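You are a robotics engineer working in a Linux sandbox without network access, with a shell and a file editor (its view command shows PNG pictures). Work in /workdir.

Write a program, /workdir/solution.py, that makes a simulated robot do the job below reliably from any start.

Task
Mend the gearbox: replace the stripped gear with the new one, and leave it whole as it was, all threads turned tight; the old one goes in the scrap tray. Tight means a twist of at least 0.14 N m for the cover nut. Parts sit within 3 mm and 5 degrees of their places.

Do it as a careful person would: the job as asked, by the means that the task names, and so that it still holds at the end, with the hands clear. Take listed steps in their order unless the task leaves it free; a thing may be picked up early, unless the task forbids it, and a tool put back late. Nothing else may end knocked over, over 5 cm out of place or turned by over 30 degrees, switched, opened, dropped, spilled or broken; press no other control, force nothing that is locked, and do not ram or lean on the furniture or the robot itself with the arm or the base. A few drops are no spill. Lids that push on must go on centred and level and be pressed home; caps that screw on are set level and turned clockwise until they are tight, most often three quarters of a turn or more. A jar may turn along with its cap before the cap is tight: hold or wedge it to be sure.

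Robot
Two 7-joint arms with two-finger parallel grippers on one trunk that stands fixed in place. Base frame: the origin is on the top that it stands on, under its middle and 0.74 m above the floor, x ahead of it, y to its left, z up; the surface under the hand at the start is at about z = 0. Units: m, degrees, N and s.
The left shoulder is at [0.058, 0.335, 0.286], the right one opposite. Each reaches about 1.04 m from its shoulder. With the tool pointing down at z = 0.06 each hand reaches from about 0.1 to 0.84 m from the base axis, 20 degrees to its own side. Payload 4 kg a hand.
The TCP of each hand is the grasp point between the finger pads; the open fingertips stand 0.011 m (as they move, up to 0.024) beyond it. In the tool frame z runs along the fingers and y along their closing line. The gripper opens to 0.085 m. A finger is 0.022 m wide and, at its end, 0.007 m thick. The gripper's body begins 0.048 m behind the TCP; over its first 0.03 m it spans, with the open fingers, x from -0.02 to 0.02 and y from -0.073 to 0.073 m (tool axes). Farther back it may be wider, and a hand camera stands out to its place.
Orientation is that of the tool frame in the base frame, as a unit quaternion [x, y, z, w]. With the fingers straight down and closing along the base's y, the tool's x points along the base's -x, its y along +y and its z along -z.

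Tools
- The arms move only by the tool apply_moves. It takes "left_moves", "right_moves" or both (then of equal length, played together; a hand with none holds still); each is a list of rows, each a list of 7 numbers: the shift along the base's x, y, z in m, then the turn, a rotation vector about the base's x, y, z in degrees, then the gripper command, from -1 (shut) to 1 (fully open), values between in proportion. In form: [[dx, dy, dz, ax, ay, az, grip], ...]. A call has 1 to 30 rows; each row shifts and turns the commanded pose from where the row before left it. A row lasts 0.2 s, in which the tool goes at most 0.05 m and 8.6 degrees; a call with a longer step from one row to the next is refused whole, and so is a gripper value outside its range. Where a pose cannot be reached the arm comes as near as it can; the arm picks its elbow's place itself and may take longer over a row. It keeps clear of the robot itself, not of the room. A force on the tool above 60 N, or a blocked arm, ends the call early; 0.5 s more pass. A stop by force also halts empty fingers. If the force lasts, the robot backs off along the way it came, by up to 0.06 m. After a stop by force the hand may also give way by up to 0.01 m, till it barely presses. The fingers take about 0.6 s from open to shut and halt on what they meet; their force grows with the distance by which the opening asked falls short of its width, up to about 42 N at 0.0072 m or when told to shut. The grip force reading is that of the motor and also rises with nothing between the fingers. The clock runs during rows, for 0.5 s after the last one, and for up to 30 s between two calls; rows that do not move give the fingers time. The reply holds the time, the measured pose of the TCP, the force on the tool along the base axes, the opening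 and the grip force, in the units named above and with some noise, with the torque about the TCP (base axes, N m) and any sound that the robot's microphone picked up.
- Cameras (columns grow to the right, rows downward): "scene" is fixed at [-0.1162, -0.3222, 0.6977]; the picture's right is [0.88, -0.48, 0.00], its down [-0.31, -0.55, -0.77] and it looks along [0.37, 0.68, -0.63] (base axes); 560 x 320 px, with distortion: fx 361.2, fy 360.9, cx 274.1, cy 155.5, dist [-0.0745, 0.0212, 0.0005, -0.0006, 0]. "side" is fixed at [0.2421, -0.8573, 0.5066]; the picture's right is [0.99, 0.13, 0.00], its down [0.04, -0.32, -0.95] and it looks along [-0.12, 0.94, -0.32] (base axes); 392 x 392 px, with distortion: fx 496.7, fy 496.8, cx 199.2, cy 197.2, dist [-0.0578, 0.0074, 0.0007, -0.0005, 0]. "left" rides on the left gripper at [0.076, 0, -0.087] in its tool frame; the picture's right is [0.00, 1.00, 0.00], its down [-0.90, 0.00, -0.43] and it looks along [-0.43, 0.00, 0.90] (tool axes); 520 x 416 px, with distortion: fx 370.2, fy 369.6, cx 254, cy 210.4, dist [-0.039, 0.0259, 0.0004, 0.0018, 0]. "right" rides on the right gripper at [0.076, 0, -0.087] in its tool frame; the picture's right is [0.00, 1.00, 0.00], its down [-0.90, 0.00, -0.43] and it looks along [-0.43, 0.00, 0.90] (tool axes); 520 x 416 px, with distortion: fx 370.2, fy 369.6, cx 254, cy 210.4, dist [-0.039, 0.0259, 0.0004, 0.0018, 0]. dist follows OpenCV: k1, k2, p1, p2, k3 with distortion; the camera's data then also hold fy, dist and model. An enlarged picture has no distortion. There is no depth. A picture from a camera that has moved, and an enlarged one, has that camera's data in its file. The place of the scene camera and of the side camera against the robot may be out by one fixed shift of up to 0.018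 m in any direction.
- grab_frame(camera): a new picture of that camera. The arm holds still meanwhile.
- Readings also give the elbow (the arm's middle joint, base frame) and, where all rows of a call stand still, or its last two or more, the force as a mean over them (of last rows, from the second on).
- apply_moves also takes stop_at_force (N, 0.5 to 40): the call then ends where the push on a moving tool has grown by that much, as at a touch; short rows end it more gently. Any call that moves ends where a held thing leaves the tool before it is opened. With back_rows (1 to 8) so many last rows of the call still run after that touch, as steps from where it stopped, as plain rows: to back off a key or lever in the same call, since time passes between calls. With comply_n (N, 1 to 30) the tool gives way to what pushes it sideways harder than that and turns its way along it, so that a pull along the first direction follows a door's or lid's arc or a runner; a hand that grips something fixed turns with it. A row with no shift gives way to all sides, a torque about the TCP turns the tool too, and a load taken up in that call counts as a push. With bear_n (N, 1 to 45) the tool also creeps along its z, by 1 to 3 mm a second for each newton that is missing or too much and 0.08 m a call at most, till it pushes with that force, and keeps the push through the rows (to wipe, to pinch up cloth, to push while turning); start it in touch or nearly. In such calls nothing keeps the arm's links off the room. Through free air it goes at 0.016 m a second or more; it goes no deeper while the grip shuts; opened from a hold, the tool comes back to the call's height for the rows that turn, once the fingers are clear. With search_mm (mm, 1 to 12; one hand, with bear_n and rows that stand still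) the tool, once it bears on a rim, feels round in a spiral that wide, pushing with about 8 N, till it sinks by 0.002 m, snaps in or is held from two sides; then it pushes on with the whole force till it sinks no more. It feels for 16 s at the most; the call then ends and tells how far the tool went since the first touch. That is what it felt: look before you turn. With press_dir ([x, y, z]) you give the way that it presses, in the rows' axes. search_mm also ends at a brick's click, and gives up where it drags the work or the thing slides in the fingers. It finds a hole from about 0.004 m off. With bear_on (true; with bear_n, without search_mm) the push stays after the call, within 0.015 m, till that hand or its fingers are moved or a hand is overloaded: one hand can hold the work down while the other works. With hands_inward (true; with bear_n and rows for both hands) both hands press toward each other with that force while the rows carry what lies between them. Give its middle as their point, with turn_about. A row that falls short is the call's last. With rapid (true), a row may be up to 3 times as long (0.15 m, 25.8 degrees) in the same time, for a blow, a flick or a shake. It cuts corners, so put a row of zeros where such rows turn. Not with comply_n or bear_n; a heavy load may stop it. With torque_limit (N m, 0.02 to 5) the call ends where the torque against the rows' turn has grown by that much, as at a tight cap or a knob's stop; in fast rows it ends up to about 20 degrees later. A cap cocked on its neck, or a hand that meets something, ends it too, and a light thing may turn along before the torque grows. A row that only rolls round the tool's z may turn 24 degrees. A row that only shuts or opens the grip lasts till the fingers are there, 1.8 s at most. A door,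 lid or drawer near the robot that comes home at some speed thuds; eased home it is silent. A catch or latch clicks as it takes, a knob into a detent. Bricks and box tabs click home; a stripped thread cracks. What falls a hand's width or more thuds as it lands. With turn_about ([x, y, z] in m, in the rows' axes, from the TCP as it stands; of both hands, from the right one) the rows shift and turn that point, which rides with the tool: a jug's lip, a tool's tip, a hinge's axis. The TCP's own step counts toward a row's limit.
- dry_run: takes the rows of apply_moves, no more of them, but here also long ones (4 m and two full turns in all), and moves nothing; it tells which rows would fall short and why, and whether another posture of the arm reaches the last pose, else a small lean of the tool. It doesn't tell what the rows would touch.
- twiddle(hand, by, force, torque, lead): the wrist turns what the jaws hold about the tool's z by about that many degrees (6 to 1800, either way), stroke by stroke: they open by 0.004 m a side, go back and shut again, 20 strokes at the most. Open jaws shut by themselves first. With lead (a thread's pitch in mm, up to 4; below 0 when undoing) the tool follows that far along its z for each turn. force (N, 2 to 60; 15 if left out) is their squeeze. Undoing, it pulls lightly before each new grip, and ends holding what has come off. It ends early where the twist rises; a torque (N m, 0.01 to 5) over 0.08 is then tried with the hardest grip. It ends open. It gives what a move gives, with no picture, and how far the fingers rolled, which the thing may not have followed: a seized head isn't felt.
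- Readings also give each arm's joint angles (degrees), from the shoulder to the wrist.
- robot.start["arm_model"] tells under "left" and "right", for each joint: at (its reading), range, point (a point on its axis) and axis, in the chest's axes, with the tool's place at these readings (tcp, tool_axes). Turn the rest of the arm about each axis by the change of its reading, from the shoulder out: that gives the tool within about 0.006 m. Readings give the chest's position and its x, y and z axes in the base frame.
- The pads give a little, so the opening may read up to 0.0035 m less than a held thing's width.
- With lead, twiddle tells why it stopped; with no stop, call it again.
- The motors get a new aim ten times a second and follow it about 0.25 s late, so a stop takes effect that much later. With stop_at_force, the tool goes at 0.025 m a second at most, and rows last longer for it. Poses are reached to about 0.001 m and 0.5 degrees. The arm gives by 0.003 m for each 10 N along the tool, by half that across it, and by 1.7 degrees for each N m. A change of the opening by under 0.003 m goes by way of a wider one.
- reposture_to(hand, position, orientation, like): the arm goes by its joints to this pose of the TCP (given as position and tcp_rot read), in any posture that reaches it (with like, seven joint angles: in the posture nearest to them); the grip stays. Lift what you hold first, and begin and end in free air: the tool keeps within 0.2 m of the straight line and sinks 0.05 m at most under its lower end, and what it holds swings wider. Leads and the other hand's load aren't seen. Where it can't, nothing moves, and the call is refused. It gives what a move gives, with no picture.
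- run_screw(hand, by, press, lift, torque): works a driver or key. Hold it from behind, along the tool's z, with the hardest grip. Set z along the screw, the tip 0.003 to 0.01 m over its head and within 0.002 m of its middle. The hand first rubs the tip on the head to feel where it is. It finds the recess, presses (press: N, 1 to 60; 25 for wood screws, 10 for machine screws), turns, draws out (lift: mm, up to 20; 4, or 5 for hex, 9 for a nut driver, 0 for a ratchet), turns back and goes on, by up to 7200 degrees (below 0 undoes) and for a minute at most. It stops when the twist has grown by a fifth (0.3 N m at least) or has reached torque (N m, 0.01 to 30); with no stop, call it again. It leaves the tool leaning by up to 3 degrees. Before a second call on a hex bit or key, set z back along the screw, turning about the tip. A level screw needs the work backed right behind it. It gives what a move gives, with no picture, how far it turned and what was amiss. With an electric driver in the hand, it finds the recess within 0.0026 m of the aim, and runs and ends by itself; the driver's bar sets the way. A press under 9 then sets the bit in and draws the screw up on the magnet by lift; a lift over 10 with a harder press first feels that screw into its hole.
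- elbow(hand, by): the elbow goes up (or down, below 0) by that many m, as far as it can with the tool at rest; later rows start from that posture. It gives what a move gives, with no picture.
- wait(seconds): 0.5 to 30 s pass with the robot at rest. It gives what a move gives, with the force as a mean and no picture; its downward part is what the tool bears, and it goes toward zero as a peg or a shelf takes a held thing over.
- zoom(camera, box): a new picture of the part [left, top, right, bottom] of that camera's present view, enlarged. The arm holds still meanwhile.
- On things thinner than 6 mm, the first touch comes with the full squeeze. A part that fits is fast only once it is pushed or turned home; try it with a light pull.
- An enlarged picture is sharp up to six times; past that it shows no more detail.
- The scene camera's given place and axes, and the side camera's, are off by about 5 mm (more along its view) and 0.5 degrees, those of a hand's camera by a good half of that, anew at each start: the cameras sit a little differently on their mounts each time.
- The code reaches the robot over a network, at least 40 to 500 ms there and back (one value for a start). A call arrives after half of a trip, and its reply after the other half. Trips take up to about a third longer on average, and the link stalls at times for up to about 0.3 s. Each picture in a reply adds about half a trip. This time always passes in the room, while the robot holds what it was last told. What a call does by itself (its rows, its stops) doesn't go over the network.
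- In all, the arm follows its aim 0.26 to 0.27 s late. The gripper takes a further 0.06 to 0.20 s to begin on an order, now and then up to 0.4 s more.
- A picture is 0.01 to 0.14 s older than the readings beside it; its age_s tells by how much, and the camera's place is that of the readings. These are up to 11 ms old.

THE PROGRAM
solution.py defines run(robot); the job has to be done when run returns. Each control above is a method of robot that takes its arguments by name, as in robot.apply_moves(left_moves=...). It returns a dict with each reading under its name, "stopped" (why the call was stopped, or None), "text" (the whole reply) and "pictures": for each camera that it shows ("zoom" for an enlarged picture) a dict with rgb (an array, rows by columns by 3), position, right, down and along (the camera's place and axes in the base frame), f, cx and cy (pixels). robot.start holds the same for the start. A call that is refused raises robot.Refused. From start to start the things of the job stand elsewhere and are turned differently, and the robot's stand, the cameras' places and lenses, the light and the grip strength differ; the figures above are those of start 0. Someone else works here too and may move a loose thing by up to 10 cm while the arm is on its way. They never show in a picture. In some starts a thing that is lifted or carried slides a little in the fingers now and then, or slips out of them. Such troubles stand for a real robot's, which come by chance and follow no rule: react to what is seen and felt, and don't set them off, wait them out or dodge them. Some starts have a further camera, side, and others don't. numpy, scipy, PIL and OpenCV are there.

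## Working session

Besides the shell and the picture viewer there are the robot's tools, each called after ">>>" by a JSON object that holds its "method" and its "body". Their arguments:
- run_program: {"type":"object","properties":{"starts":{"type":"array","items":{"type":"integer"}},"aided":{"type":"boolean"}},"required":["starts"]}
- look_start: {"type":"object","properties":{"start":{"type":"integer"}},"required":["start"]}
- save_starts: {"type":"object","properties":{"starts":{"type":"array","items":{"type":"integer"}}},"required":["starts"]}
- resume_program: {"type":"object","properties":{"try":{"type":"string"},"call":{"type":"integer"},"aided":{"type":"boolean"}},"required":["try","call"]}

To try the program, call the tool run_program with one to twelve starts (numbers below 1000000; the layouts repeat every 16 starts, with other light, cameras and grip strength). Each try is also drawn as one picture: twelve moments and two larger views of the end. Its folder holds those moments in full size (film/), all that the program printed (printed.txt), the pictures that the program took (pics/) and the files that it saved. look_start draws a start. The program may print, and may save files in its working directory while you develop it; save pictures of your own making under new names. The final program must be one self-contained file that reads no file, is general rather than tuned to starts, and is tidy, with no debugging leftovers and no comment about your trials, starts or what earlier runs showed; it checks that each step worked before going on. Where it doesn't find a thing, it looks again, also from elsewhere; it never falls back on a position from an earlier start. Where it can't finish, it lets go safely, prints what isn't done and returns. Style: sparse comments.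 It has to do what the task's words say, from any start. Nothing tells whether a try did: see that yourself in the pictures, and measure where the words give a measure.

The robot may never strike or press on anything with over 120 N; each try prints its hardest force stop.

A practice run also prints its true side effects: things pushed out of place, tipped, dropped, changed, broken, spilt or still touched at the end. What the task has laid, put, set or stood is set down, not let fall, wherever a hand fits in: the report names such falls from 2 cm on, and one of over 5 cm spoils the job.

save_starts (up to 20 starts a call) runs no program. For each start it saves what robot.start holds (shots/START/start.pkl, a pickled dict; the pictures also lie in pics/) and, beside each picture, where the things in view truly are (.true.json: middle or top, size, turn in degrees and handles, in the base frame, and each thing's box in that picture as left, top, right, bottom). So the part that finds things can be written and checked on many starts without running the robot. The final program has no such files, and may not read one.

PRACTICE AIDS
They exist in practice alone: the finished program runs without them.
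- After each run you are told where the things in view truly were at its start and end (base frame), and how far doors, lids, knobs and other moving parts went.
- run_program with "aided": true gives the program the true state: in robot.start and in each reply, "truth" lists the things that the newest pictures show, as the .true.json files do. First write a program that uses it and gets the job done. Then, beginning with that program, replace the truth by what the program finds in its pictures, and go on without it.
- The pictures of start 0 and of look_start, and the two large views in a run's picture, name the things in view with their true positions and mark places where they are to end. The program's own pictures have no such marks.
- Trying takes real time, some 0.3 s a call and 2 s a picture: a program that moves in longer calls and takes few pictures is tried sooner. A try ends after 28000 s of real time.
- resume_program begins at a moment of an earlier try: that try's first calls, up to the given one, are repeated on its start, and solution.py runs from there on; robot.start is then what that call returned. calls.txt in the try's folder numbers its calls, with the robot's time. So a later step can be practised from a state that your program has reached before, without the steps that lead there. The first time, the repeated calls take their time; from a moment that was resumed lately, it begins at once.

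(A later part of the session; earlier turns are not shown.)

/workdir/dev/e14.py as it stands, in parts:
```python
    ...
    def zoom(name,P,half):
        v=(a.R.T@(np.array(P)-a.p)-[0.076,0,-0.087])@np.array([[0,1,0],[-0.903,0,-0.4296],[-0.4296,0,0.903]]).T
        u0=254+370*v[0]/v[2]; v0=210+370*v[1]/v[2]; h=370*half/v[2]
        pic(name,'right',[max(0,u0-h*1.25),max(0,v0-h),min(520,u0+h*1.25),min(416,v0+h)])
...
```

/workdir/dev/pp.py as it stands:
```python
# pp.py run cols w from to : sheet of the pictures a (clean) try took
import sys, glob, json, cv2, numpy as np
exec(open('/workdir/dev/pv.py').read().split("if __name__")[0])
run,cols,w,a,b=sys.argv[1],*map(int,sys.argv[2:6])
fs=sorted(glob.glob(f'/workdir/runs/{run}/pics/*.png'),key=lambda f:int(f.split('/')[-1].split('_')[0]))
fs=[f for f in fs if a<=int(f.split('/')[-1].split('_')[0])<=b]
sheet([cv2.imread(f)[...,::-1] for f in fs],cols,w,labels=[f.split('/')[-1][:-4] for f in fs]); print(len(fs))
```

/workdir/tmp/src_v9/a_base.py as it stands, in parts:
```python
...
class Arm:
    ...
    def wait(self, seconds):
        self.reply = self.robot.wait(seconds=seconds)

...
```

View /workdir/tmp/a.png

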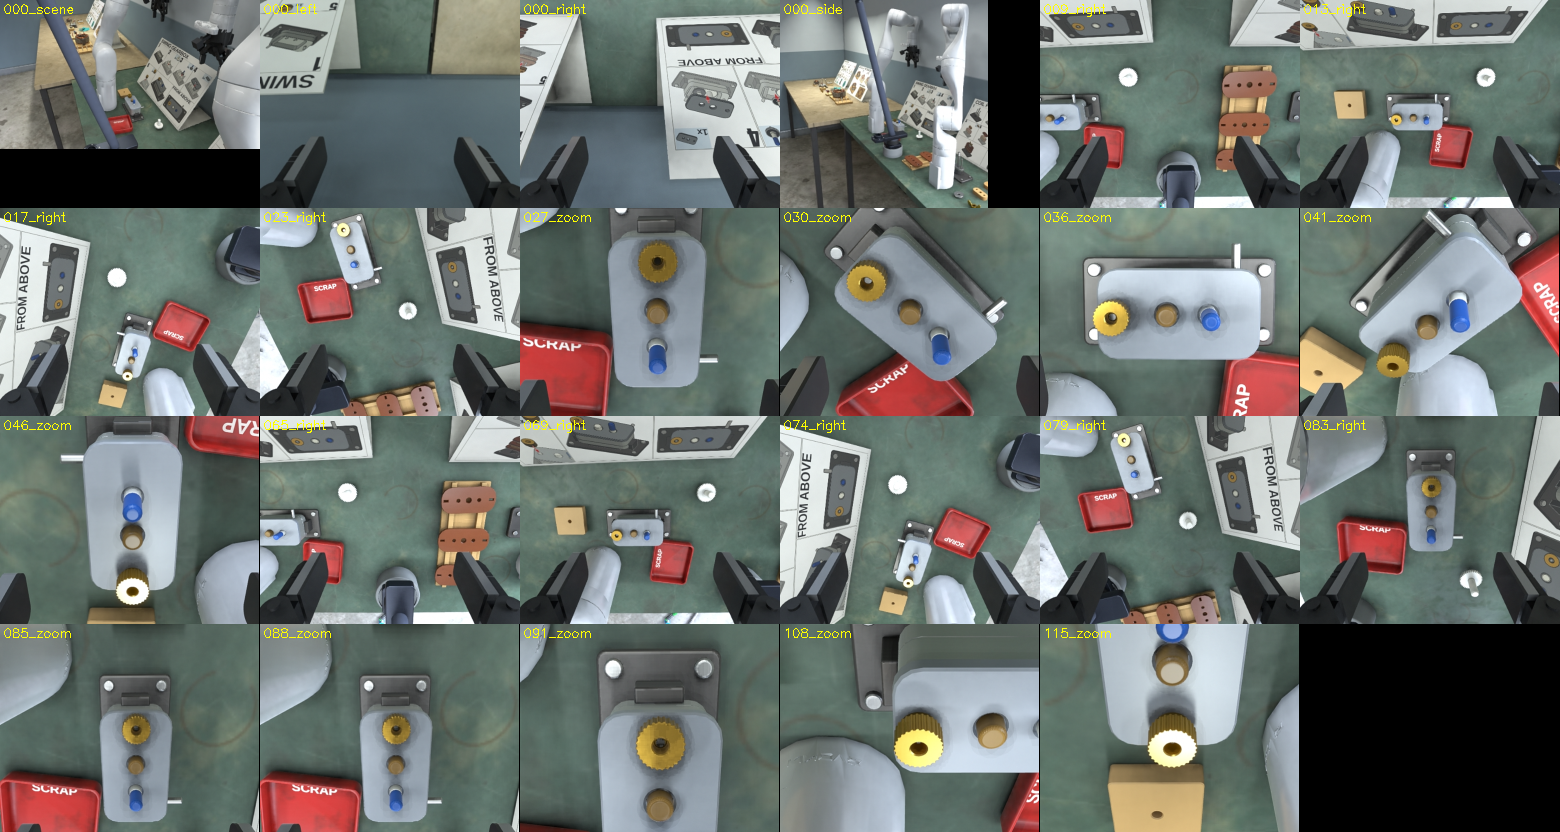

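```bash
cd /workdir; sed -n 1722,1977p solution.py; sed -n 30,75p runs/073_start165/calls.txt | tr '\n' ';'
```

```text
    # The nut

    def nut_pose(self, foot, yaw):
        """The fingers stay well above the cover, lest they drag it round."""
        return self.grip_pose(Frame([*self.box(NUT.seat)[:2], foot + 0.002]), NUT.holds[0], (yaw, 0, 0), -NUT_OFFSET)

    def reach_nut(self, foot):
        """Brings the open fingers round the nut on its stud; gives the yaws between which they can turn it."""
        arm, self.hold = self.arm, NUT.holds[0]
        self.make_room(self.box(NUT.seat))
        if distance(arm.frame.p, self.nut_pose(foot, arm.pose[3])[:3]) <= 0.006:
            arm.grip(self.hold.opening)
        else:
            self.spread(self.hold.opening, self.terrain())
            yaws = (-270, -255, -90, -105, -240, -120, -180)
            if not any(self.go(self.nut_pose(foot + 0.026, yaw), [self.nut_pose(foot, yaw)]) for yaw in yaws):
                raise NoWay("the nut is out of reach")
            pose = self.nut_pose(foot, arm.pose[3])
            arm.settle(pose + 0.026 * RISE, 0.001)
            if not arm.follow([pose], 0.005, stop_at_force=4):
                self.miss(NUT)
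                raise Trouble("the fingers met something beside the nut")
        now = arm.pose[3]
        low, high = (next((yaw for yaw in yaws if arm.reaches([self.nut_pose(foot, at) for at in np.linspace(now, yaw, 6)])), now)
                     for yaws in (range(-285, int(now), 15), range(max(-90, int(now)), int(now), -15)))
        if high - low < 45:
            raise NoWay("there is no room to turn the nut")
        return low, min(high, low + 192)

    def regrip_nut(self, foot, yaw):
        """The open fingers turn back above the gear's stem, which stands close by."""
        arm, goal, above = self.arm, self.nut_pose(foot, yaw), self.nut_pose(foot + 0.007, self.arm.pose[3])
        arm.set_opening(self.hold.opening)
        arm.play([arm.row(), arm.row(above[:3] - arm.frame.p), *arm.stroke(yaw - arm.pose[3], 0), arm.row(-0.007 * UP)])
        arm.settle(goal, 0.0009)
        arm.grip(0.0)
        if abs(arm.width - self.hold.width) > 0.003:
            arm.grip(self.hold.opening)
            self.miss(NUT)
            raise Trouble("no hold on the nut")

    def unscrew(self):
        arm, foot, turned = self.arm, self.places[NUT].p[2], 0.0
        self.done.discard(NUT)
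        low, high = self.reach_nut(foot)
        while turned < 3600:
            self.regrip_nut(foot, low)
            start = arm.pose[3]
            arm.play(arm.stroke(high - start, (high - start) / 360 * PITCH, 12 if turned else 8))
            angle = max(arm.pose[3] - start, 10)
            turned, foot = turned + angle, min(foot + angle / 360 * PITCH, NUT_START[2])
            self.places[NUT] = self.box * Frame([*NUT.seat[:2], foot])
            gripped = arm.frame
            arm.shift(0.006 * UP, 0.001, stop_at_force=4)
            if arm.pose[2] > gripped.p[2] + 0.004 or arm.width < self.hold.width - 0.004:
                self.take_hold(NUT, arm.frame * gripped.inverse() * self.places[NUT])
                return self.draw(0.008)
        raise Trouble("the nut does not come off")

    def run_down(self, low, high):
        """Screws the nut on till it meets the cover."""
        arm, foot, turned, jams = self.arm, self.places[NUT].p[2], 0.0, 0
        while turned < 3600 and jams < 3:
            self.regrip_nut(foot, high)
            start = arm.pose[3]
            if turned < 350 and foot > NUT.seat[2] + 0.004:
                arm.play(arm.stroke(low - start, 0, 8), bear_n=4, comply_n=2)
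            else:
                arm.play(arm.stroke(low - start, (low - start) / 360 * PITCH), torque_limit=0.08)
            angle = max(start - arm.pose[3], 10)
            turned, foot = turned + angle, max(foot - angle / 360 * PITCH, NUT.seat[2])
            self.places[NUT] = self.box * Frame([*NUT.seat[:2], foot])
            if arm.stopped:
                if self.nut_gap() < 0.002:
                    return True
                jams += 1
        return False

    def nut_gap(self):
        seat = self.box * Frame(NUT.seat)
        views = self.sight.close_up(NUT, seat, 0.015)
        fits = [align(NUT.shape, seat * Frame(gap * UP), views, [0.0002, 0.0002, 0.004, 0, 0, 0], Sight.FINE[1:])
                for gap in (0, 0.003, 0.006)]
        frame, score = max(fits, key=lambda fit: fit[1])
        return frame.p[2] - seat.p[2] if score > 0.4 else math.inf

    def draw_tight(self, low, high):
        """The pads slip on the knurl, yet each stroke draws the nut tighter: the less twist they give, the more strokes."""
        arm, twists = self.arm, []
        while len(twists) < 3 or len(twists) < 30 and np.square(twists).sum() < 6 * TIGHT ** 2:
            self.regrip_nut(NUT.seat[2], min(high, (low + high) / 2 + 30))
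            arm.play(arm.stroke(-min(60, high - low), 0, 2), torque_limit=MOST_TWIST)
            twists.append(MOST_TWIST if arm.stopped else max(0.0, arm.reply["right_moment"][2]))
        arm.grip(self.hold.opening)
        arm.shift(0.045 * UP)
        return np.median(twists)

    def twist_top(self, yaw, push):
        """Pressed on the nut's top, the shut fingers twist harder than a weak grip can. Gives the twist."""
        arm, top, twists = self.arm, self.box(NUT.seat) + NUT.corners[:, 2].max() * UP, np.zeros(4)
        pose = np.r_[top + (tip_reach(0) + 0.003) * UP, yaw, 0, 0]
        arm.grip(0.0)
        if arm.follow([pose], 0.005, stop_at_force=4):
            arm.settle(pose)
            for k, angle in enumerate((0, -1, -1, -1)):
                if not arm.play([arm.row(twist=angle)] * 10, bear_n=push, comply_n=1.5) or arm.width > 0.004:
                    break
                twists[k] = arm.reply["right_moment"][2] + np.cross(arm.frame.p - top, arm.reply["right_contact_force"])[2]
            else:
                arm.play([arm.row()] * 12, bear_n=1, comply_n=1.5)
        arm.shift((pose[2] + 0.03 - arm.pose[2]) * UP)
        return np.median(twists[1:])

    def tighten(self):
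        arm = self.arm
        low, high = self.reach_nut(self.places[NUT].p[2])
        if not self.run_down(low, high):
            self.unscrew()
            self.park(NUT)
            self.miss(NUT)
            raise Trouble("the nut does not run down its thread")
        twist = self.draw_tight(low, high)
        for push in (38, 44):
            if twist < TIGHT + 0.02:
                twist = max(twist, self.twist_top(low + 45, push))
        arm.grip(0.085)
        if twist < TIGHT:
            raise Trouble("the nut does not come tight")
        print(f"The nut is tightened with {twist:.2f} N m.")

    def check_closed(self):
        if not any(self.go((*self.box.p[:2], 0.13, yaw, 0, 0)) for yaw in (-270, -225, -180)):
            raise NoWay("the gearbox cannot be looked at")
        if not self.look(COVER) or not self.is_seated(COVER):
            self.done.discard(COVER)
            raise Trouble("the cover has shifted under the nut")
        if self.nut_gap() > 0.0025:
            self.miss(NUT)
            raise Trouble("the nut is not down on the cover")

    # The course of the job

    def take(self, part):
        if self.load not in (None, part):
            self.park(self.load)
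        if self.load is None:
            if part is NUT and self.is_seated(NUT):
                self.unscrew()
            else:
                self.pick(part)
        if part not in (NUT, COVER) and self.hold.width == part.holds[0].width and UPRIGHT < abs(self.slant) < MOST_PIVOT + 3:
            self.pivot()

    def park(self, part):
        self.take(part)
        try:
            if part is SPINDLE and abs(self.slant) <= UPRIGHT and COVER in self.parked and self.places[COVER].tilt < 3:
                self.put_in(COVER, SPINDLE_PARK, SPINDLE.entry)
        except NoWay:
            pass
        if self.load is not None:
            self.set_down()
        self.parked.add(part)

    def install(self, part):
        if part is not NUT or self.load is not None or not self.is_seated(NUT):
            self.take(part)
            if abs(self.slant) > UPRIGHT:
                return self.park(part)
            try:
                if part is OLD_GEAR:
                    return self.put_in(TRAY, TRAY_FLOOR * UP, 0)
                way = self.seat()
            except NoWay:
                self.park(part)
                raise
            if part is not NUT:
                return self.release(seated=True)
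            self.load, self.places[NUT] = None, Frame(way[0])
        self.tighten()
        self.check_closed()
        self.done.add(NUT)

    def step(self):
        if TRAY not in self.places and TRAY not in self.missing:
            return self.survey()
        if self.missing:
            return self.find(self.missing[0])
        wanted = next(part for part in ORDER if part not in self.done)
        in_box = self.box.inverse()(self.places[OLD_GEAR].p)
        stray = wanted is OLD_GEAR and (np.abs(in_box[:2]) > np.divide(HOUSING_SIZE, 2)).any()
        for part in reversed(ORDER[max(ORDER.index(wanted) + 1, 2):]):
            if part not in self.parked and not stray:
                return self.park(part)
        self.install(wanted)
        if wanted is NUT and self.upset:
            self.upset = False
            self.missing += [TRAY, OLD_GEAR]

    def back_off(self, trouble):
        """After a failed step: up and away, with whatever is still in the fingers."""
        arm = self.arm
        if OLD_GEAR in self.done and TRAY in self.places:
            self.upset |= distance(arm.frame.p[:2], self.places[TRAY].p[:2]) < 0.12
        if self.load is None and arm.width > 0.004:
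            arm.grip(max(arm.width + 0.008, 0.0425 * (arm.command + 1)))
        if arm.pose[2] < 0.14:
            arm.shift(0.035 * UP, 0.005, stop_at_force=10)
        if self.load is not None and arm.width > self.hold.width - 0.004 and not self.check_grasp():
            self.let_go()
        if isinstance(trouble, NoWay):
            if distance(arm.frame.p[:2], arm.left_base) < 0.18:
                arm.left_away(arm.frame.p)
            with suppress(Trouble):
                self.retreat()

    def work(self):
        troubles = 0
        for _ in range(60):
            if len(self.done) == len(ORDER) and not self.missing:
                return
            try:
                self.check_load()
                self.unwind()
                self.step()
            except (Trouble, self.arm.robot.Refused) as trouble:
                print(f"{trouble}.".capitalize())
                self.back_off(trouble)
                troubles += 1
                if troubles > 14:
                    break
        raise Stuck("too much has gone wrong")

    def leave(self):
        """Sets down what is still held and takes the hand clear."""
        for _ in range(3):
            try:
                self.check_load()
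                if self.load is not None:
                    self.set_down()
            except Trouble as trouble:
                self.back_off(trouble)
        if self.load is not None:
            self.let_go()
        self.arm.shift(max(0.0, 0.22 - self.arm.pose[2]) * UP, 0.02)
        self.arm.grip(0.085)


def run(robot):
    job = Job(robot)
    try:
        job.work()
        print("The gearbox is mended.")
    except Exception as reason:
        print(f"Not finished: {reason}. Not in place: {', '.join(part.name for part in ORDER if part not in job.done)}.")
    job.leave()
30 48.8 s dry_run;31 51.1 s apply_moves;32 52.5 s apply_moves;33 53.0 s zoom;34 53.8 s dry_run;35 55.8 s apply_moves;36 57.2 s apply_moves;37 57.6 s zoom;38 61.8 s apply_moves;39 62.4 s dry_run;40 64.0 s apply_moves;41 65.4 s apply_moves;42 66.9 s apply_moves;43 69.5 s apply_moves;44 71.2 s apply_moves;45 71.8 s dry_run;46 72.3 s dry_run;47 72.7 s dry_run;48 73.2 s dry_run;49 73.7 s dry_run;50 78.2 s apply_moves;51 79.1 s dry_run;52 82.2 s apply_moves;53 82.7 s grab_frame;54 83.8 s dry_run;55 86.4 s apply_moves;56 86.9 s grab_frame;57 88.1 s dry_run;58 88.7 s dry_run;59 91.8 s apply_moves;60 92.3 s grab_frame;61 93.5 s dry_run;62 97.7 s apply_moves;63 99.5 s apply_moves;64 99.9 s grab_frame;65 104.6 s dry_run;66 107.1 s apply_moves;67 107.6 s grab_frame;68 109.2 s wait;69 109.7 s zoom;70 112.4 s wait;71 112.8 s zoom;72 113.7 s dry_run;73 115.1 s apply_moves;74 115.6 s zoom;75 116.3 s dry_run;
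```

```bash
cd /workdir; sed -n 205,458p solution.py; sed -n 867,1036p solution.py
```

```text
TRAY_SIZE, TRAY_HOLLOW, TRAY_FLOOR, TRAY_RIM = (0.1, 0.085), (0.084, 0.069), 0.004, 0.025
BASE_SIZE, HOUSING_SIZE, HOUSING_RIM = (0.137, 0.062), (0.094, 0.052), 0.054
STUD_TOP, PITCH, TIGHT, MOST_TWIST = 0.071, 0.001, 0.14, 0.35
NUT_START = (*NUT.seat[:2], STUD_TOP - NUT.entry)
SPINDLE_PARK = (*NUT.seat[:2], 0.001)  # in the stud's hole of the cover, which keeps it upright
NUT_OFFSET = 0.002  # from the middle of the pads; it keeps the wrist off the left arm's column
HAND_CAMERA = (0.0763, 0.0, -0.0864)
AHEAD = 0.48  # the arm stays short of the wall behind the bench
LEAST_BEND = 0.08  # a straighter wrist flips over and swings the elbow about


def tip_reach(width):
    return float(np.interp(width, [0.02, 0.03, 0.04, 0.054, 0.07, 0.085],
                           [0.0243, 0.0237, 0.0224, 0.0201, 0.0164, 0.0112]))


def hand_points(width):
    tip, half = tip_reach(width), width / 2
    side = np.vstack([block((-0.011, 0.011), (half, half + 0.007), (tip - 0.006, tip), 0.006),
                      block((-0.011, 0.011), (half, half + 0.014), (tip - 0.035, tip - 0.011), 0.012),
                      block((-0.02, 0.02), (half, half + 0.03), (tip - 0.055, tip - 0.042), 0.014),
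                      block((-0.02, 0.02), (0.0, 0.064 + 0.1 * width), (-0.08, -0.05), 0.016)])
    camera = [block((0.03, 0.1), (-0.025, 0.025), (-0.12, -0.08), 0.025),
              block((0.03, 0.085), (-0.048, 0.048), (-0.17, -0.14), 0.03)]
    wrist = [ring(0.047, -z, 16) for z in np.arange(0.08, 0.37, 0.04)]
    return np.vstack([side, side * [1, -1, 1]] + camera + wrist)


def finger_pieces(width):
    tip, half = tip_reach(width), width / 2
    boxes = (((-0.011, 0.011), (half - 0.001, half + 0.009), (tip - 0.04, tip + 0.0005)),
             ((-0.012, 0.012), (half + 0.003, half + 0.018), (tip - 0.05, tip - 0.01)),
             ((-0.021, 0.021), (half + 0.004, half + 0.04), (tip - 0.065, tip - 0.04)))
    pieces = [block(*box, 1.0) for box in boxes]
    return pieces + [piece * [1, -1, 1] for piece in pieces]


class Terrain:
    """Heights of all that stands on the bench."""
    CELL, LOW, SHAPE = 0.002, np.array([-0.16, -0.3]), (330, 480)
    XY = LOW + CELL * np.stack(np.indices(SHAPE), -1)
    TALLEST = 0.27

    def __init__(self, bare):
        """Where the bench has not been seen, something is taken to rise steeply, and to go on rising towards the back."""
        _, labels, patches, _ = cv2.connectedComponentsWithStats(np.uint8(bare))
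        unknown = cv2.morphologyEx(np.uint8(~bare | (patches[labels, cv2.CC_STAT_AREA] < 1500)), cv2.MORPH_OPEN, disc(2))
        depth = np.minimum(cv2.distanceTransform(unknown, cv2.DIST_L2, 5), 500)
        back = self.SHAPE[0] - 40
        behind = np.arange(self.SHAPE[0])[:, None] - back + np.argmin(unknown[back::-1], 0)
        behind = cv2.dilate(np.float32(behind * unknown), np.ones((1, 11), np.uint8))
        self.height = np.float32(np.minimum(0.016 * unknown + 2 * self.CELL * np.maximum(depth, behind), self.TALLEST))
        self.grown = {}

    @classmethod
    def inside(cls, frame, size):
        return (np.abs((cls.XY - frame.p[:2]) @ turn([0, 0, frame.heading])[:2, :2]) <= np.array(size) / 2).all(-1)

    @classmethod
    def within(cls, centre, radius):
        return np.linalg.norm(cls.XY - centre[:2], axis=-1) <= radius

    def add(self, cells, top):
        self.height[cells] = np.maximum(self.height[cells], top)
        self.grown = {}

    def add_solid(self, corners):
        cells = ((self.XY >= corners[:, :2].min(0)) & (self.XY <= corners[:, :2].max(0))).all(-1)
        planes = ConvexHull(np.vstack([corners, corners * [1, 1, 0] - UP])).equations
        beyond = self.XY[cells] @ planes[:, :2].T + planes[:, 3]
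        roof = planes[:, 2] > 0.01
        walls = np.abs(planes[:, 2]) <= 0.01
        self.add(cells, (-beyond[:, roof] / planes[roof, 2]).min(1) * (beyond[:, walls] <= 0).all(1))

    def under(self, points, margin):
        """The height of all that stands within the margin of each point."""
        radius = round(margin / self.CELL)
        if radius not in self.grown:
            self.grown[radius] = cv2.dilate(self.height, disc(radius))
        index = np.clip(np.rint((points[..., :2] - self.LOW) / self.CELL).astype(int), 0, np.array(self.SHAPE) - 1)
        return self.grown[radius][index[..., 0], index[..., 1]]

    def gap(self, points, margin):
        return (points[..., 2] - self.under(points, margin)).min(-1)


# Motion

class Arm:
    """The right arm. A pose is x, y, z, yaw, lean and roll; the yaw counts on past half a turn."""

    def __init__(self, robot):
        self.robot, self.reply, self.command = robot, robot.start, 1.0
        self.left_model = robot.start["arm_model"]["left"]
        self.left_base = np.array(self.left_model["point"][0][:2])
        model = robot.start["arm_model"]["right"]
        shoulder, elbow, wrist = np.array(model["point"])[[1, 3, 5]]
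        self.shoulder, self.wrist = shoulder + robot.start["chest position"], -distance(wrist, model["tcp"]) * UP
        self.upper_arm, self.forearm = distance(shoulder, elbow), distance(elbow, wrist)

    @property
    def frame(self):
        return Frame(self.reply["right_position"], Rotation.from_quat(self.reply["right_tcp_rot"]).as_matrix())

    @property
    def pose(self):
        return self.pose_of(self.frame)

    @property
    def width(self):
        return self.reply["right_grip_width"]

    @property
    def time(self):
        return self.reply["time_s"]

    @property
    def stopped(self):
        return bool(self.reply["stopped"])

    def pose_of(self, frame):
        wrist, R = self.reply["right_joint angles"][6] - 100.0, frame.R
        return np.r_[frame.p, wrist + wrap(frame.heading - wrist), bearing(R[2, 0], -R[2, 2]),
                     bearing(-R[2, 1], math.hypot(R[0, 1], R[1, 1]))]

    def row(self, shift=(0, 0, 0), twist=0.0):
        return [*shift, 0, 0, twist, self.command]

    def stroke(self, angle, rise, step=12):
        """Rows that turn the hand about the nut between its pads."""
        shares = np.linspace(0, 1, max(1, math.ceil(abs(angle) / step)) + 1)
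        path = [turn([0, 0, angle * share]) @ self.frame.R[:, 0] * NUT_OFFSET + rise * share * UP for share in shares]
        return [self.row(shift, angle * shares[1]) for shift in np.diff(path, axis=0)]

    def play(self, rows, **options):
        """Plays the rows; false if a stop or the arm's reach cut them short."""
        rows = np.array(rows, float).tolist()
        for k in range(0, len(rows), 30):
            self.reply = self.robot.apply_moves(right_moves=rows[k:k + 30], **options)
            if self.stopped or "out of reach" in self.reply["text"]:
                return False
        return True

    def wait(self, seconds):
        self.reply = self.robot.wait(seconds=seconds)

    def set_opening(self, width):
        self.command = float(np.clip(width / 0.0425 - 1, -1, 1))

    def grip(self, width):
        before = self.command
        self.set_opening(width)
        if self.command != before:
            self.play([self.row()])

    def rows_through(self, poses, step, angle=8.0):
        rows, last = [], self.pose
        for pose in poses:
            change = np.asarray(pose, float) - last
            if rows and np.abs(change).max() < 1e-6:
                continue
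            turning = math.hypot(change[3], change[4]) + abs(change[5])
            n = max(1, math.ceil(max(np.linalg.norm(change[:3]) / step, turning / angle)))
            turns = [attitude(*(last + change * k / n)[3:]) for k in range(n + 1)]
            rows += [[*(change[:3] / n), *Rotation.from_matrix(b @ a.T).as_rotvec(degrees=True), self.command]
                     for a, b in zip(turns, turns[1:])]
            last = last + change
        return rows

    def follow(self, poses, step=0.03, **options):
        return self.play(self.rows_through(poses, step), **options)

    def travel(self, poses, step):
        """Follows the poses through free air. The elbow tends to drift towards the wall, and is lifted again."""
        rows = self.rows_through(poses, step)
        drift = 0.02 if np.abs(np.array([self.pose, *poses])[:, 4:]).max() < 10 else 0.05
        while rows:
            before = self.reply["right_elbow"][0]
            count = max(2, int((AHEAD - 0.07 - before) / drift))
            if not self.play(rows[:count]):
                return False
            rows = rows[count:]
            if abs(self.reply["right_elbow"][0] - 0.1) > 0.11:
                self.reply = self.robot.elbow(hand="right", by=0.3)
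                if self.reply["right_elbow"][0] > max(before, AHEAD - 0.12):
                    return False
        return True

    def shift(self, by, step=0.01, **options):
        n = max(1, math.ceil(np.linalg.norm(by) / step))
        return self.play([self.row(np.array(by) / n)] * n, **options)

    def settle(self, pose, tolerance=0.0007):
        for _ in range(4):
            error = pose[:3] - self.frame.p
            if np.linalg.norm(error * [1, 1, 0.6]) < tolerance:
                return
            self.shift(0.8 * error)

    def bend(self, hand, shifts=0.0):
        """The sine of the wrist's angle with the elbow raised, or -1 beyond the arm's length."""
        line = hand(self.wrist) + shifts - self.shoulder
        length, across = np.linalg.norm(line, axis=-1), np.cross(np.cross(line, UP), line)
        angle = np.arccos(np.clip((self.forearm ** 2 + length ** 2 - self.upper_arm ** 2) / (2 * self.forearm * length), -1, 1))
        tool = hand.R[:, 2]
        sine = -np.sin(angle) * (line @ tool) / length - np.cos(angle) * (across @ tool) / np.linalg.norm(across, axis=-1)
        return np.where(length < self.upper_arm + self.forearm - 0.008, sine, -1.0)

    def may_reach(self, pose, points=np.zeros((1, 3)), shifts=np.zeros(3)):
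        """A quick test: the arm can take the pose, so shifted, and the points miss the wall and the left arm's column."""
        hand = Frame.of_hand(pose)
        world = (hand(points) + shifts[..., None, :])[..., :2]
        return ((self.bend(hand, shifts) > LEAST_BEND) & (world[..., 0].max(-1) < AHEAD)
                & (((world - self.left_base) ** 2).sum(-1).min(-1) > 0.046 ** 2))

    def reaches(self, poses):
        if not all(self.may_reach(pose) for pose in poses[1:]):
            return False
        for coarse in (1, 1.5, 2, 3, 5, 10):
            rows = np.array(self.rows_through(poses, 0.03 * coarse, 8.0 * coarse), float).tolist()
            if len(rows) <= 30:
                break
        try:
            return "fall short" not in self.robot.dry_run(right_moves=rows)["text"]
        except self.robot.Refused:
            return False

    def reposture(self, hand, tool, joints):
        try:
            self.reply = self.robot.reposture_to(hand=hand, position=tool.p.tolist(), like=joints,
                                                 orientation=Rotation.from_matrix(tool.R).as_quat().tolist())
        except self.robot.Refused:
            return False
        return True

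    def left_turns(self, target):
        """The steps in which the left arm turns till it points away from the target."""
        away, hand = self.left_base - target[:2], self.reply["left_position"][:2] - self.left_base
        now, goal = bearing(hand[1], hand[0]), np.clip(bearing(away[1], away[0]) % 360, 85, 170)
        change = wrap(goal - now)
        return goal - np.linspace(change, 0, math.ceil(abs(change) / 45) + 1)[1:] if abs(change) > 12 else []

    def left_away(self, target):
        model = self.left_model
        for angle in self.left_turns(target):
            joints = [-float(angle), 15, 0, 80, 0, 85, -90]
            tool = Frame(self.reply["chest position"])
            for at, point, axis, value in zip(model["at"], model["point"], model["axis"], joints):
                Q = turn(np.array(axis) / np.linalg.norm(axis) * (value - at))
                tool = tool * Frame(point - Q @ point, Q)
            if not self.reposture("left", tool * Frame(model["tcp"], np.array(model["tool_axes"]).T), joints):
                return


# The job

ORDER = (OLD_GEAR, NEW_GEAR, SPINDLE, COVER, NUT)
HUB = np.array([0.19, 0.12])
HEADROOM = 0.055  # over the bench; below it the hand feels its way
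TOURS = (((0.22, 0.02, -180, 8), (0.22, 0.22, -180, 8), (0.22, 0.36, -190, 0), (0.2, 0.12, -255, 8), (0.2, 0.16, -105, 8)),
         ((0.1, 0.1, -100, 0), (0.3, 0.42, -130, 0), (0.24, 0.44, -200, -15), (0.3, 0.2, -200, -15),
          (0.14, 0.14, -270, 0), (0.24, -0.1, -200, 0)))
LEANS = range(-35, 56, 10)
UPRIGHT, MOST_PIVOT = 27, 112  # slants of a part in the fingers: fit to be put in, fit to be turned upright
USELESS = 1.2


def strain(lean):
    return lean / 75 if lean > 0 else -lean / 48


def straight_lean(frame, yaw, roll):
    along = attitude(yaw, 0, roll).T @ -frame.R[:, 2]
    return bearing(along[0], along[2])


def awkwardness(part, frame, yaw, lean, roll):
    """How hard it is to grip the part so, and then to bring it upright; a nut on its head, halfway."""
    slant = wrap(lean - straight_lean(frame, yaw, roll))
    if frame.tilt < 60 or part is COVER:
        return max(strain(lean), 1.5 * strain(slant))
    beyond = min(abs(slant), abs(abs(slant) - 90) if frame.tilt > 130 else 180) - 66 if part is NUT else abs(slant) - MOST_PIVOT
    return 0.8 * strain(lean) ** 2 + (0.6 + beyond / 100 if beyond < 0 else USELESS)


class Job:
    def __init__(self, robot):
        self.arm = Arm(robot)
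        self.sight = Sight(robot, self.arm)
        self.bare, self.box = np.zeros(Terrain.SHAPE, bool), None
        self.places, self.load, self.hold, self.grasp = {}, None, None, None
        self.done, self.parked, self.missing = set(), {NEW_GEAR}, []
        self.failed_grips, self.failed_spots = [], []
        self.first_views, self.first_places = [], {}
        self.tracks = {}  # of things that creep over the bench: place, time and velocity
        self.unmoved = None  # was missed, and then found where it had been
        self.upset = False  # the tray may have been struck since the old gear went in

    # Finding a way

    def terrain(self, gripped=None, width=1.0, bare=None):
        """All that stands on the bench, but for the pieces of the gripped thing up to that width."""
        ground = Terrain(self.bare if bare is None else bare)
        ground.add(ground.within(np.zeros(2), 0.055), 0.13)
        if self.box is not None:
            housing = ground.inside(self.box, HOUSING_SIZE)
            ground.add(ground.inside(self.box, BASE_SIZE), 0.007)
            for x, y in product((-0.06, 0.06), (-0.023, 0.023)):
                ground.add(ground.within(self.box([x, y, 0]), 0.0055), 0.012)
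            ground.add(ground.inside(self.box, (0.108, 0.028)), 0.03)
            ground.add(housing, 0.042)
            ground.add(housing & ~ground.inside(self.box * Frame([-0.008, 0, 0]), (0.07, 0.045)), HOUSING_RIM)
            ground.add(ground.inside(self.box * Frame([-0.035, -0.033, 0]), (0.009, 0.022)), 0.052)
            ground.add(ground.within(self.box(NUT.seat), 0.003), STUD_TOP)
        for part, frame in self.places.items():
            if part is TRAY:
                ground.add(ground.inside(frame, TRAY_SIZE), TRAY_FLOOR)
                ground.add(ground.inside(frame, TRAY_SIZE) & ~ground.inside(frame, TRAY_HOLLOW), TRAY_RIM)
            elif part is not self.load:
                for solid in part.bodies:
                    if part is not gripped or np.ptp(solid.corners[:, 1]) > width + 0.002:
                        ground.add_solid(frame(solid.corners))
        return ground

    def admits(self, ground, pose, points, shifts=np.zeros(3)):
        """Whether the hand has room in this pose, so shifted: the fingers barely, the rest with some to spare."""
        world, fingers = Frame.of_hand(pose)(points) + shifts[..., None, :], points[:, 2] > -0.03
        return (self.arm.may_reach(pose, points, shifts) & (ground.gap(world[..., fingers, :], 0.002) > 0.0003)
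                & (ground.gap(world[..., ~fingers, :], 0.006) > 0.004))

    def body(self):
        points = hand_points(self.arm.width)
        return points if self.load is None else np.vstack([points, self.grasp(self.load.points)])

    def route(self, ground, goal, then):
        """Poses that lead up, across and down towards the goal, clear of all things and within reach."""
        here, body = self.arm.pose, self.body()
        there = Frame.of_hand(goal)(body)
        if ground.gap(there, 0.004) < 0.003 or not self.arm.may_reach(goal, body):
            return None
        above = goal + RISE * max(0.0, HEADROOM - there[:, 2].min())
        hub_before, hub_after = np.r_[HUB, 0, here[3:]], np.r_[HUB, 0, goal[3:]]
        ways = ([], [np.r_[goal[:3], here[3:]]], [np.r_[here[:3], goal[3:]]], [hub_after], [hub_before],
                [hub_before, np.r_[HUB, 0, here[3], 0, 0], np.r_[HUB, 0, goal[3], 0, 0], hub_after])
        routes = []
        for rank, way in enumerate(ways):
            legs = np.array([here, *way, goal]) * (1 - RISE)
            samples = np.vstack([np.linspace(a, b, 2 + int(np.abs((b - a) / [0.008, 0.008, 1, 6, 6, 6]).max()))
                                 for a, b in zip(legs, legs[1:])])
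            hands = [Frame.of_hand(sample) for sample in samples]
            swept = np.vstack([hand(body) for hand in hands])
            level = max(min(here[2], above[2]), 0.007 - ground.gap(swept, 0.006), HEADROOM - swept[:, 2].min())
            legs[:, 2] = np.maximum(level, [here[2], *[level] * len(way), above[2]])
            bends = [self.arm.bend(Frame(level * UP) * hand) for hand in hands]
            if (swept[:, 0].max() < max(AHEAD, swept[:len(body), 0].max() + 0.002)
                    and min(bends) > min(LEAST_BEND, bends[0] - 0.01)):
                routes.append((level + 0.003 * rank, [*legs, above]))
        for _, poses in sorted(routes, key=lambda route: route[0]):
            if self.arm.reaches([*poses, goal, *then]):
                return poses
        return None

    def sidestep(self, ground):
        """Close to the left arm the hand may have no room to rise; it then feels its way out sideways."""
        arm, here, body = self.arm, self.arm.pose, self.arm.frame(self.body())
        rise, apart = max(0.02, 0.17 - here[2]) * RISE, distance(here[:2], arm.left_base)
        if apart > 0.2 or arm.reaches([here, here + rise]):
            return False
        for shift in np.vstack([ring(radius, up, 12) for radius in (0.03, 0.06, 0.1) for up in (0.005, 0.025)]):
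            there = here + np.r_[shift, 0, 0, 0]
            if (distance(there[:2], arm.left_base) > apart + 0.015
                    and ground.gap(body + np.linspace(0, shift, 12)[1:, None], 0.004).min() > 0.002
                    and arm.reaches([there, there + rise])):
                return arm.shift(shift, 0.005, stop_at_force=5)
        return False

    def go(self, goal, then=(), ground=None):
        """Goes to the pose if it and those that follow can be reached."""
        arm, goal, ground = self.arm, np.array(goal, float), ground or self.terrain()
        poses = self.route(ground, goal, then)
        if poses is None and self.sidestep(ground):
            poses = self.route(ground, goal, then)
        if poses is None:
            return False
        arrived = arm.travel(poses, 0.03 if self.load is None else 0.02)
        if arrived and poses[-1][2] > goal[2] + 0.001:
            arrived = arm.follow([goal], 0.005, stop_at_force=4)
        self.check_load()
        if arm.stopped:
            raise Trouble("the hand was stopped on its way")
        return arrived and distance(arm.frame.p, goal[:3]) < 0.015

    def retreat(self):
        return any(self.go(np.r_[HUB, height, self.arm.pose[3], 0, 0]) for height in (0.14, 0.19))

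    def spread(self, width, ground):
        """Sets the opening of the empty fingers, where they have room to move."""
        arm, before = self.arm, self.arm.width
        if abs(width - before) > 0.002:
            swept = np.vstack([hand_points(between) for between in np.linspace(before, width, 8)])
            swept = arm.frame(swept[swept[:, 2] > -0.045])
            if ground.gap(swept, 0.004) < 0.003:
                if not self.go(arm.pose + RISE * max(0.02, 0.1 - swept[:, 2].min()), ground=ground) and not self.retreat():
                    raise NoWay("the fingers have no room")
        arm.grip(width)
        if width + 0.004 < arm.width < before + 0.001:
            arm.grip(before)
            raise Trouble("the empty fingers met something")

    def unwind(self):
        """Turns the wrist back if it has flipped over."""
        arm = self.arm
        twist, bend = arm.reply["right_joint angles"][4:6]
        if (bend < 0 or abs(twist) > 110) and self.go(np.r_[HUB, 0.34, arm.pose[3], 0, 0]):
            any(arm.reposture("right", Frame([*HUB, height], attitude(yaw)), [80, 30, 0, 80, 0, 70, yaw + 100])
                for yaw in (-180, -90, 0) for height in (0.3, 0.38))

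    def make_room(self, point):
        arm = self.arm
        if distance(point[:2], arm.left_base) < 0.22 and len(arm.left_turns(point)):
            if distance(arm.frame.p[:2], arm.left_base) < 0.18:
                self.retreat()
            arm.left_away(point)
```

```bash
cd /workdir; cat dev/build.sh; cat dev/res.py | head -60; cat dev/y2.py | head -40; cat dev/lg.sh; ls dev
```

```text
#!/bin/bash
cd /workdir; cat src/a_base.py src/b_view.py src/c_sight.py src/d_job.py $@ dev/trace2.py dev/trace.py > solution.py; python3 -m py_compile solution.py
# res.py run "{name: (x,y,z,heading) | 'seat'}" "[done]" "[parked]" "[missing]" -> dev/x3.py with restore(robot)
exec(open('/workdir/dev/cl.py').read())
import base64,zlib
run=sys.argv[1]; c=Clean(run); job=c.job; s=c.sight
for k,v in eval(sys.argv[2]).items():
    job.register(PARTS[k], job.box*Frame(PARTS[k].seat) if v=='seat' else Frame.upright(v[:3],v[3]))
st0=pickle.load(open('/workdir/shots/%d/start.pkl'%(int(run.split('start')[1])%16),'rb'))
st=dict(bare=np.packbits(job.bare).tobytes(),box=(job.box.p.tolist(),job.box.R.tolist()),places={k.name:(v.p.tolist(),v.R.tolist()) for k,v in job.places.items()},
  done=eval(sys.argv[3]),parked=eval(sys.argv[4]),missing=eval(sys.argv[5]),mount=s.mount.tolist(),shift=s.shift.tolist(),bench=s.bench.tolist(),model=st0['arm_model'])
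open('/workdir/dev/x3.py','w').write('''
import base64, zlib, pickle
ST = pickle.loads(zlib.decompress(base64.b64decode(%r)))
_Job = Job
def Job(robot):
    st = ST; P = {p.name: p for p in ORDER + (TRAY,)}
    robot.start = dict(robot._r.wait(seconds=0.5), arm_model=st['model'], pictures=robot._r.grab_frame(camera='right')['pictures']); robot.last = robot.start
    job = _Job(robot); job.arm.set_opening(job.arm.width)
    shift = robot.start['pictures']['right']['position'] - job.arm.frame(HAND_CAMERA); back = Frame(-shift * [1, 1, 0])
    job.bare = np.unpackbits(np.frombuffer(st['bare'], np.uint8)).reshape(Terrain.SHAPE) > 0
    job.box = back * Frame(*st['box']); job.places = {P[k]: back * Frame(*v) for k, v in st['places'].items()}
    job.done = {P[k] for k in st['done']}; job.parked = {P[k] for k in st['parked']}; job.missing = [P[k] for k in st['missing']]
    job.sight.mount[:] = st['mount']; job.sight.shift = shift * [1, 1, 0]; job.sight.bench = np.array(st['bench'])
    job.hold = SPINDLE.holds[0]
    return job
'''%base64.b64encode(zlib.compress(pickle.dumps(st,2))).decode())

def work(self):
    arm = self.arm
    for _ in range(10):
        try:
            if self.missing: self.find(self.missing[0]); continue
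            if SPINDLE in self.done: return
            self.install(SPINDLE)
        except Trouble as trouble:
            print(trouble); self.back_off(trouble)
Job.work = work
#!/bin/bash
# lg.sh run from to : compact log
awk -v a=$2 -v b=$3 '{ if ($1+0>0) n=$1+0; if (n>=a && n<=b) print }' /workdir/runs/$1/log.txt | sed -E 's/right hand out of reach, approached as far as the arm can/OOR/; s/stopped in row ([0-9]+) \(right hand\): /S\1 /; s/the force on the tool changed by as much as was asked/force/; s/; the commanded pose.*//; s/right hand would fall short: row [0-9, ]+//; s/stops so far: [0-9]+//; s/the arm would meet //; s/; (no clear|another) posture.*//; s/ \(1 is at the shoulder\)//' | awk '{ if ($2=="dry") { d++; if (d<=2) print } else { if (d>2) print "  ..." d " dry"; d=0; print } }' | cut -c1-${4:-190}
base.py
build.sh
cl.py
col1.py
creep.py
e1.py
e10.py
e11.py
e12.py
e13.py
e14.py
e15.py
e16.py
e17.py
e18.py
e19.py
e2.py
e20.py
e21.py
e22.py
e3.py
e4.py
e5.py
e6.py
e7.py
e8.py
e9.py
ed.py
final.py
gr.py
job0.py
last.py
lg.sh
lg2.sh
lib0.py
mk.sh
mkres.py
mont.py
motion0.py
off.py
off2.py
pk.py
pp.py
pq.py
pv.py
res.py
res2.py
s1.py
shapes.py
sight_aided.py
st.py
st2.py
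t1.py
t10.py
t11.py
t12.py
t13.py
t14.py
t15.py
t16.py
t17.py
t18.py
t18.sh
t19.py
t2.py
t20.py
t21.py
t22.py
t23.py
t24.py
t25.py
t26.py
t27.py
t28.py
t29.py
t3.py
t30.py
t31.py
t32.py
t33.py
t34.py
t4.py
t5.py
t6.py
t7.py
t8.py
t9.py
trace.py
trace2.py
u1.py
u10.py
u11.py
u12.py
u13.py
u14.py
u2.py
u3.py
u4.py
u5.py
u6.py
u7.py
u8.py
u9.py
unused.py
view.py
x1.py
x10.py
x11.py
x12.py
x2.py
x3.py
x4.py
x5.py
x6.py
x7.py
x8.py
x9.py
y1.py
y2.py
```

```bash
cd /workdir; cat > solution.py <<'E'
import numpy as np
def run(robot):
    r = robot.start
    g = r["right_grip_width"] / 0.0425 - 1
    print(r["text"][:900])
    print(robot.dry_run(right_moves=[[0, 0, -0.026, 0, 0, 0, g]])["text"][:300])
    r = robot.apply_moves(right_moves=[[0, 0, -0.026 / 6, 0, 0, 0, g]] * 6, stop_at_force=4)
    print(r["text"][:1100])
    r = robot.wait(seconds=1)
    print(r["right_position"], r["right_contact_force"], r["right_moment"], r["left_contact_force"])
    robot.zoom(camera="scene", box=[140, 60, 420, 300])
    robot.zoom(camera="side", box=[100, 80, 330, 310])
    robot.grab_frame(camera="right")
E
```

```text
(no output)
```

>>> {"method": "resume_program", "body": {"try": "073_start165", "call": 42}}

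```text
start 165: the program ran to its end; ended at 74 s after 6 calls; force stops 0; side effects: none; picture: runs/074_start165/film.png
truly, at the start (base frame, m): new gear middle [0.229, 0.102, 0.024], turned -15.0 degrees; clutch spindle middle [0.16, 0.223, 0.057], turned -90.0 degrees; gear cover middle [0.16, 0.24, 0.058], turned -90.0 degrees; cover nut middle [0.16, 0.278, 0.069], turned -90.0 degrees; stripped gear middle [0.16, 0.247, 0.046], turned -90.0 degrees; scrap tray top [0.071, 0.169, 0.004], turned -8.0 degrees; gearbox leaflet middle [0.385, 0.264, 0.133], turned -88.0 degrees; coil former leaflet middle [0.384, -0.31, 0.133], turned -90.0 degrees; former cheek middle [0.125, -0.142, 0.02], turned -90.0 degrees; cheek rest middle [0.125, -0.142, 0.009], turned -90.0 degrees
truly, at the end (base frame, m): new gear middle [0.229, 0.102, 0.024], turned -15.0 degrees; clutch spindle middle [0.16, 0.223, 0.057], turned -90.0 degrees; gear cover middle [0.16, 0.24, 0.058], turned -90.0 degrees; cover nut middle [0.16, 0.278, 0.069], turned -90.0 degrees; stripped gear middle [0.16, 0.247, 0.046], turned -90.0 degrees; scrap tray top [0.071, 0.169, 0.004], turned -8.0 degrees; gear block middle [0.17, 0.385, 0.009], turned -90.0 degrees; scrap tray middle [0.071, 0.169, 0.013], turned -8.0 degrees; gearbox leaflet middle [0.385, 0.264, 0.133], turned -88.0 degrees; former cheek middle [0.125, -0.142, 0.02], turned -90.0 degrees; cheek rest middle [0.125, -0.142, 0.009], turned -90.0 degrees; former cheek middle [0.037, -0.142, 0.02], turned -92.0 degrees
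time_s: 66.9
left_position: [-0.2863, 0.5712, 0.3554]
left_tcp_rot: [-0.463, 0.886, -0.002, 0.001]
left_contact_force: [-0.7, -0.1, -0.2]
left_mean force: [0.02, 0.04, 0.2]
left_moment: [0.01, 0.01, 0.0]
left_grip_width: 0.0855
left_grasp_force: 0.1
left_joint angles: [-141.7, 15.1, 5.0, 79.9, -1.3, 85.3, -88.6]
left_elbow: [-0.0317, 0.3941, 0.692]
right_position: [0.16, 0.2751, 0.112]
right_tcp_rot: [-0.705, 0.709, 0.001, -0.002]
right_contact_force: [0.9, -0.5, 0.2]
right_mean force: [0.11, 0.1, -0.08]
right_moment: [0.01, 0.0, 0.01]
right_grip_width: 0.0362
right_grasp_force: 0.0
right_joint angles: [89.3, 51.7, 19.6, 63.6, -16.8, 67.4, -160.4]
right_elbow: [0.0681, -0.0002, 0.5485]
right joints allow a turn about the tool's z of: [0.0, -110.0]
chest position: [0.0001, 0.0, 0.2857]
chest axes: [[1.0, 0.0, 0.0], [0.0, 1.0, 0.0], [0.0, 0.0, 1.0]]
every row is in reach
time_s: 69.6
left_position: [-0.2863, 0.5712, 0.3554]
left_tcp_rot: [-0.463, 0.886, -0.002, 0.001]
left_contact_force: [0.2, 0.2, 0.1]
left_moment: [0.03, -0.01, 0.0]
left_grip_width: 0.0855
left_grasp_force: 0.0
left_joint angles: [-141.7, 15.1, 5.0, 79.9, -1.3, 85.3, -88.6]
left_elbow: [-0.0317, 0.3941, 0.692]
right_position: [0.1594, 0.2754, 0.0855]
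right_tcp_rot: [-0.705, 0.709, 0.001, -0.003]
right_contact_force: [0.3, -0.1, -0.1]
right_moment: [0.0, 0.02, 0.01]
right_grip_width: 0.0362
right_grasp_force: 0.0
right_joint angles: [89.3, 53.5, 19.2, 65.0, -17.4, 64.3, -160.0]
right_elbow: [0.068, 0.0114, 0.5356]
right joints allow a turn about the tool's z of: [0.0, -110.0]
chest position: [0.0001, 0.0, 0.2857]
chest axes: [[1.0, 0.0, 0.0], [0.0, 1.0, 0.0], [0.0, 0.0, 1.0]]
[0.1594, 0.2754, 0.086] [0.1, 0.5, 0.0] [0.0, -0.02, -0.02] [0.8, -0.2, -0.6]
```

```bash
cd /workdir; cp solution.py tmp/probe165.py; cp tmp/clean_v4.py solution.py; ls -d runs/07[4-9]*; d=$(ls -d runs/07[4-9]* | tail -1); ls $d/pics; python3 dev/pp.py ${d#runs/} 3 520 1 99
```

```text
runs/074_start165
058_zoom.json
058_zoom.png
059_zoom.json
059_zoom.png
060_right.json
060_right.png
3
```

```bash
cd /workdir; cat > solution.py <<'E'
def run(robot):
    r = robot.start
    print(r["stopped"])
    print("\n".join(l for l in r["text"].split("\n") if not l.startswith(("left_", "chest"))))
E
```

```text
(no output)
```

>>> {"method": "resume_program", "body": {"try": "073_start165", "call": 43}}

```text
start 165: the program ran to its end; ended at 70 s after 0 calls; force stops 0; side effects: none; picture: runs/075_start165/film.png
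truly, at the start (base frame, m): new gear middle [0.229, 0.102, 0.024], turned -15.0 degrees; clutch spindle middle [0.16, 0.223, 0.057], turned -90.0 degrees; gear cover middle [0.16, 0.24, 0.058], turned -90.0 degrees; cover nut middle [0.16, 0.278, 0.069], turned -90.0 degrees; stripped gear middle [0.16, 0.247, 0.046], turned -90.0 degrees; scrap tray top [0.071, 0.169, 0.004], turned -8.0 degrees; gearbox leaflet middle [0.385, 0.264, 0.133], turned -88.0 degrees; coil former leaflet middle [0.384, -0.31, 0.133], turned -90.0 degrees; former cheek middle [0.125, -0.142, 0.02], turned -90.0 degrees; cheek rest middle [0.125, -0.142, 0.009], turned -90.0 degrees
truly, at the end (base frame, m): new gear middle [0.229, 0.102, 0.024], turned -15.0 degrees; clutch spindle middle [0.16, 0.223, 0.057], turned -90.0 degrees; gear cover middle [0.16, 0.24, 0.058], turned -90.0 degrees; cover nut middle [0.16, 0.278, 0.069], turned -90.0 degrees; stripped gear middle [0.16, 0.247, 0.046], turned -90.0 degrees; scrap tray top [0.071, 0.169, 0.004], turned -8.0 degrees; gear block middle [0.17, 0.385, 0.009], turned -90.0 degrees; scrap tray middle [0.071, 0.169, 0.013], turned -8.0 degrees; gearbox leaflet middle [0.385, 0.264, 0.133], turned -88.0 degrees; former cheek middle [0.125, -0.142, 0.02], turned -90.0 degrees; cheek rest middle [0.125, -0.142, 0.009], turned -90.0 degrees
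None
time_s: 69.5
right_position: [0.1592, 0.2755, 0.1472]
right_tcp_rot: [-0.705, 0.709, 0.001, -0.002]
right_contact_force: [0.4, -0.3, 0.5]
right_moment: [0.04, -0.02, 0.01]
right_grip_width: 0.0361
right_grasp_force: 0.1
right_joint angles: [89.3, 49.7, 20.1, 61.0, -16.2, 72.0, -161.1]
right_elbow: [0.0682, -0.0071, 0.5562]
right joints allow a turn about the tool's z of: [0.0, -120.0]
```

```bash
cd /workdir; cp solution.py tmp/probe_text.py; cp tmp/clean_v4.py solution.py; sed -n 76,200p runs/073_start165/calls.txt | awk '{printf "%s %s %s;", $1,$2,substr($4,1,3)}'
```

```text
76 116.7 dry;77 117.2 dry;78 117.6 dry;79 118.1 dry;80 118.6 dry;81 119.0 dry;82 119.5 dry;83 121.3 app;84 123.2 app;85 125.0 app;86 126.8 app;87 128.1 elb;88 129.5 app;89 129.9 zoo;90 130.6 dry;91 131.1 dry;92 132.9 app;93 134.7 app;94 136.6 app;95 137.1 zoo;96 140.5 app;97 141.1 dry;98 143.2 app;99 144.4 app;100 146.2 app;101 147.5 app;102 150.1 app;103 152.2 app;104 152.8 dry;105 153.3 dry;106 153.8 dry;107 154.2 dry;108 154.7 dry;109 159.2 app;110 160.1 dry;111 163.2 app;112 163.7 gra;113 165.0 dry;114 167.6 app;115 168.0 gra;116 169.3 dry;117 169.9 dry;118 173.2 app;119 173.7 gra;120 174.9 dry;121 179.3 app;122 180.9 app;123 181.3 gra;124 186.0 dry;125 189.2 app;126 189.6 gra;127 191.3 wai;128 191.8 zoo;129 194.5 wai;130 194.9 zoo;131 195.8 dry;132 197.9 app;133 198.4 zoo;134 199.1 dry;135 199.5 dry;136 200.0 dry;137 200.4 dry;138 200.9 dry;139 201.4 dry;140 201.9 dry;141 202.3 dry;142 204.3 app;143 206.3 app;144 208.0 app;145 209.8 app;146 211.0 app;147 211.4 zoo;148 212.2 dry;149 212.6 dry;150 214.4 app;151 216.3 app;152 218.3 app;153 218.8 zoo;154 222.1 app;155 222.7 dry;156 224.7 app;157 225.8 app;158 227.8 app;159 229.2 app;160 231.8 app;161 233.7 app;162 234.3 dry;163 234.8 dry;164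 235.2 dry;165 235.7 dry;166 236.2 dry;167 240.8 app;168 242.9 app;169 243.4 gra;170 244.5 dry;171 245.0 dry;172 246.9 app;173 248.9 app;174 250.9 app;175 252.9 app;176 254.7 app;177 255.1 gra;178 256.9 dry;179 258.9 app;180 261.1 rep;181 261.8 dry;182 264.2 app;183 266.3 app;184 266.8 gra;185 268.5 wai;186 269.0 zoo;187 271.7 wai;188 272.1 zoo;189 273.4 dry;190 273.8 dry;191 274.3 dry;192 274.7 dry;193 275.2 dry;194 275.7 dry;195 276.1 dry;196 276.6 dry;197 278.0 app;198 278.5 zoo;199 279.2 dry;200 279.6 dry;
```

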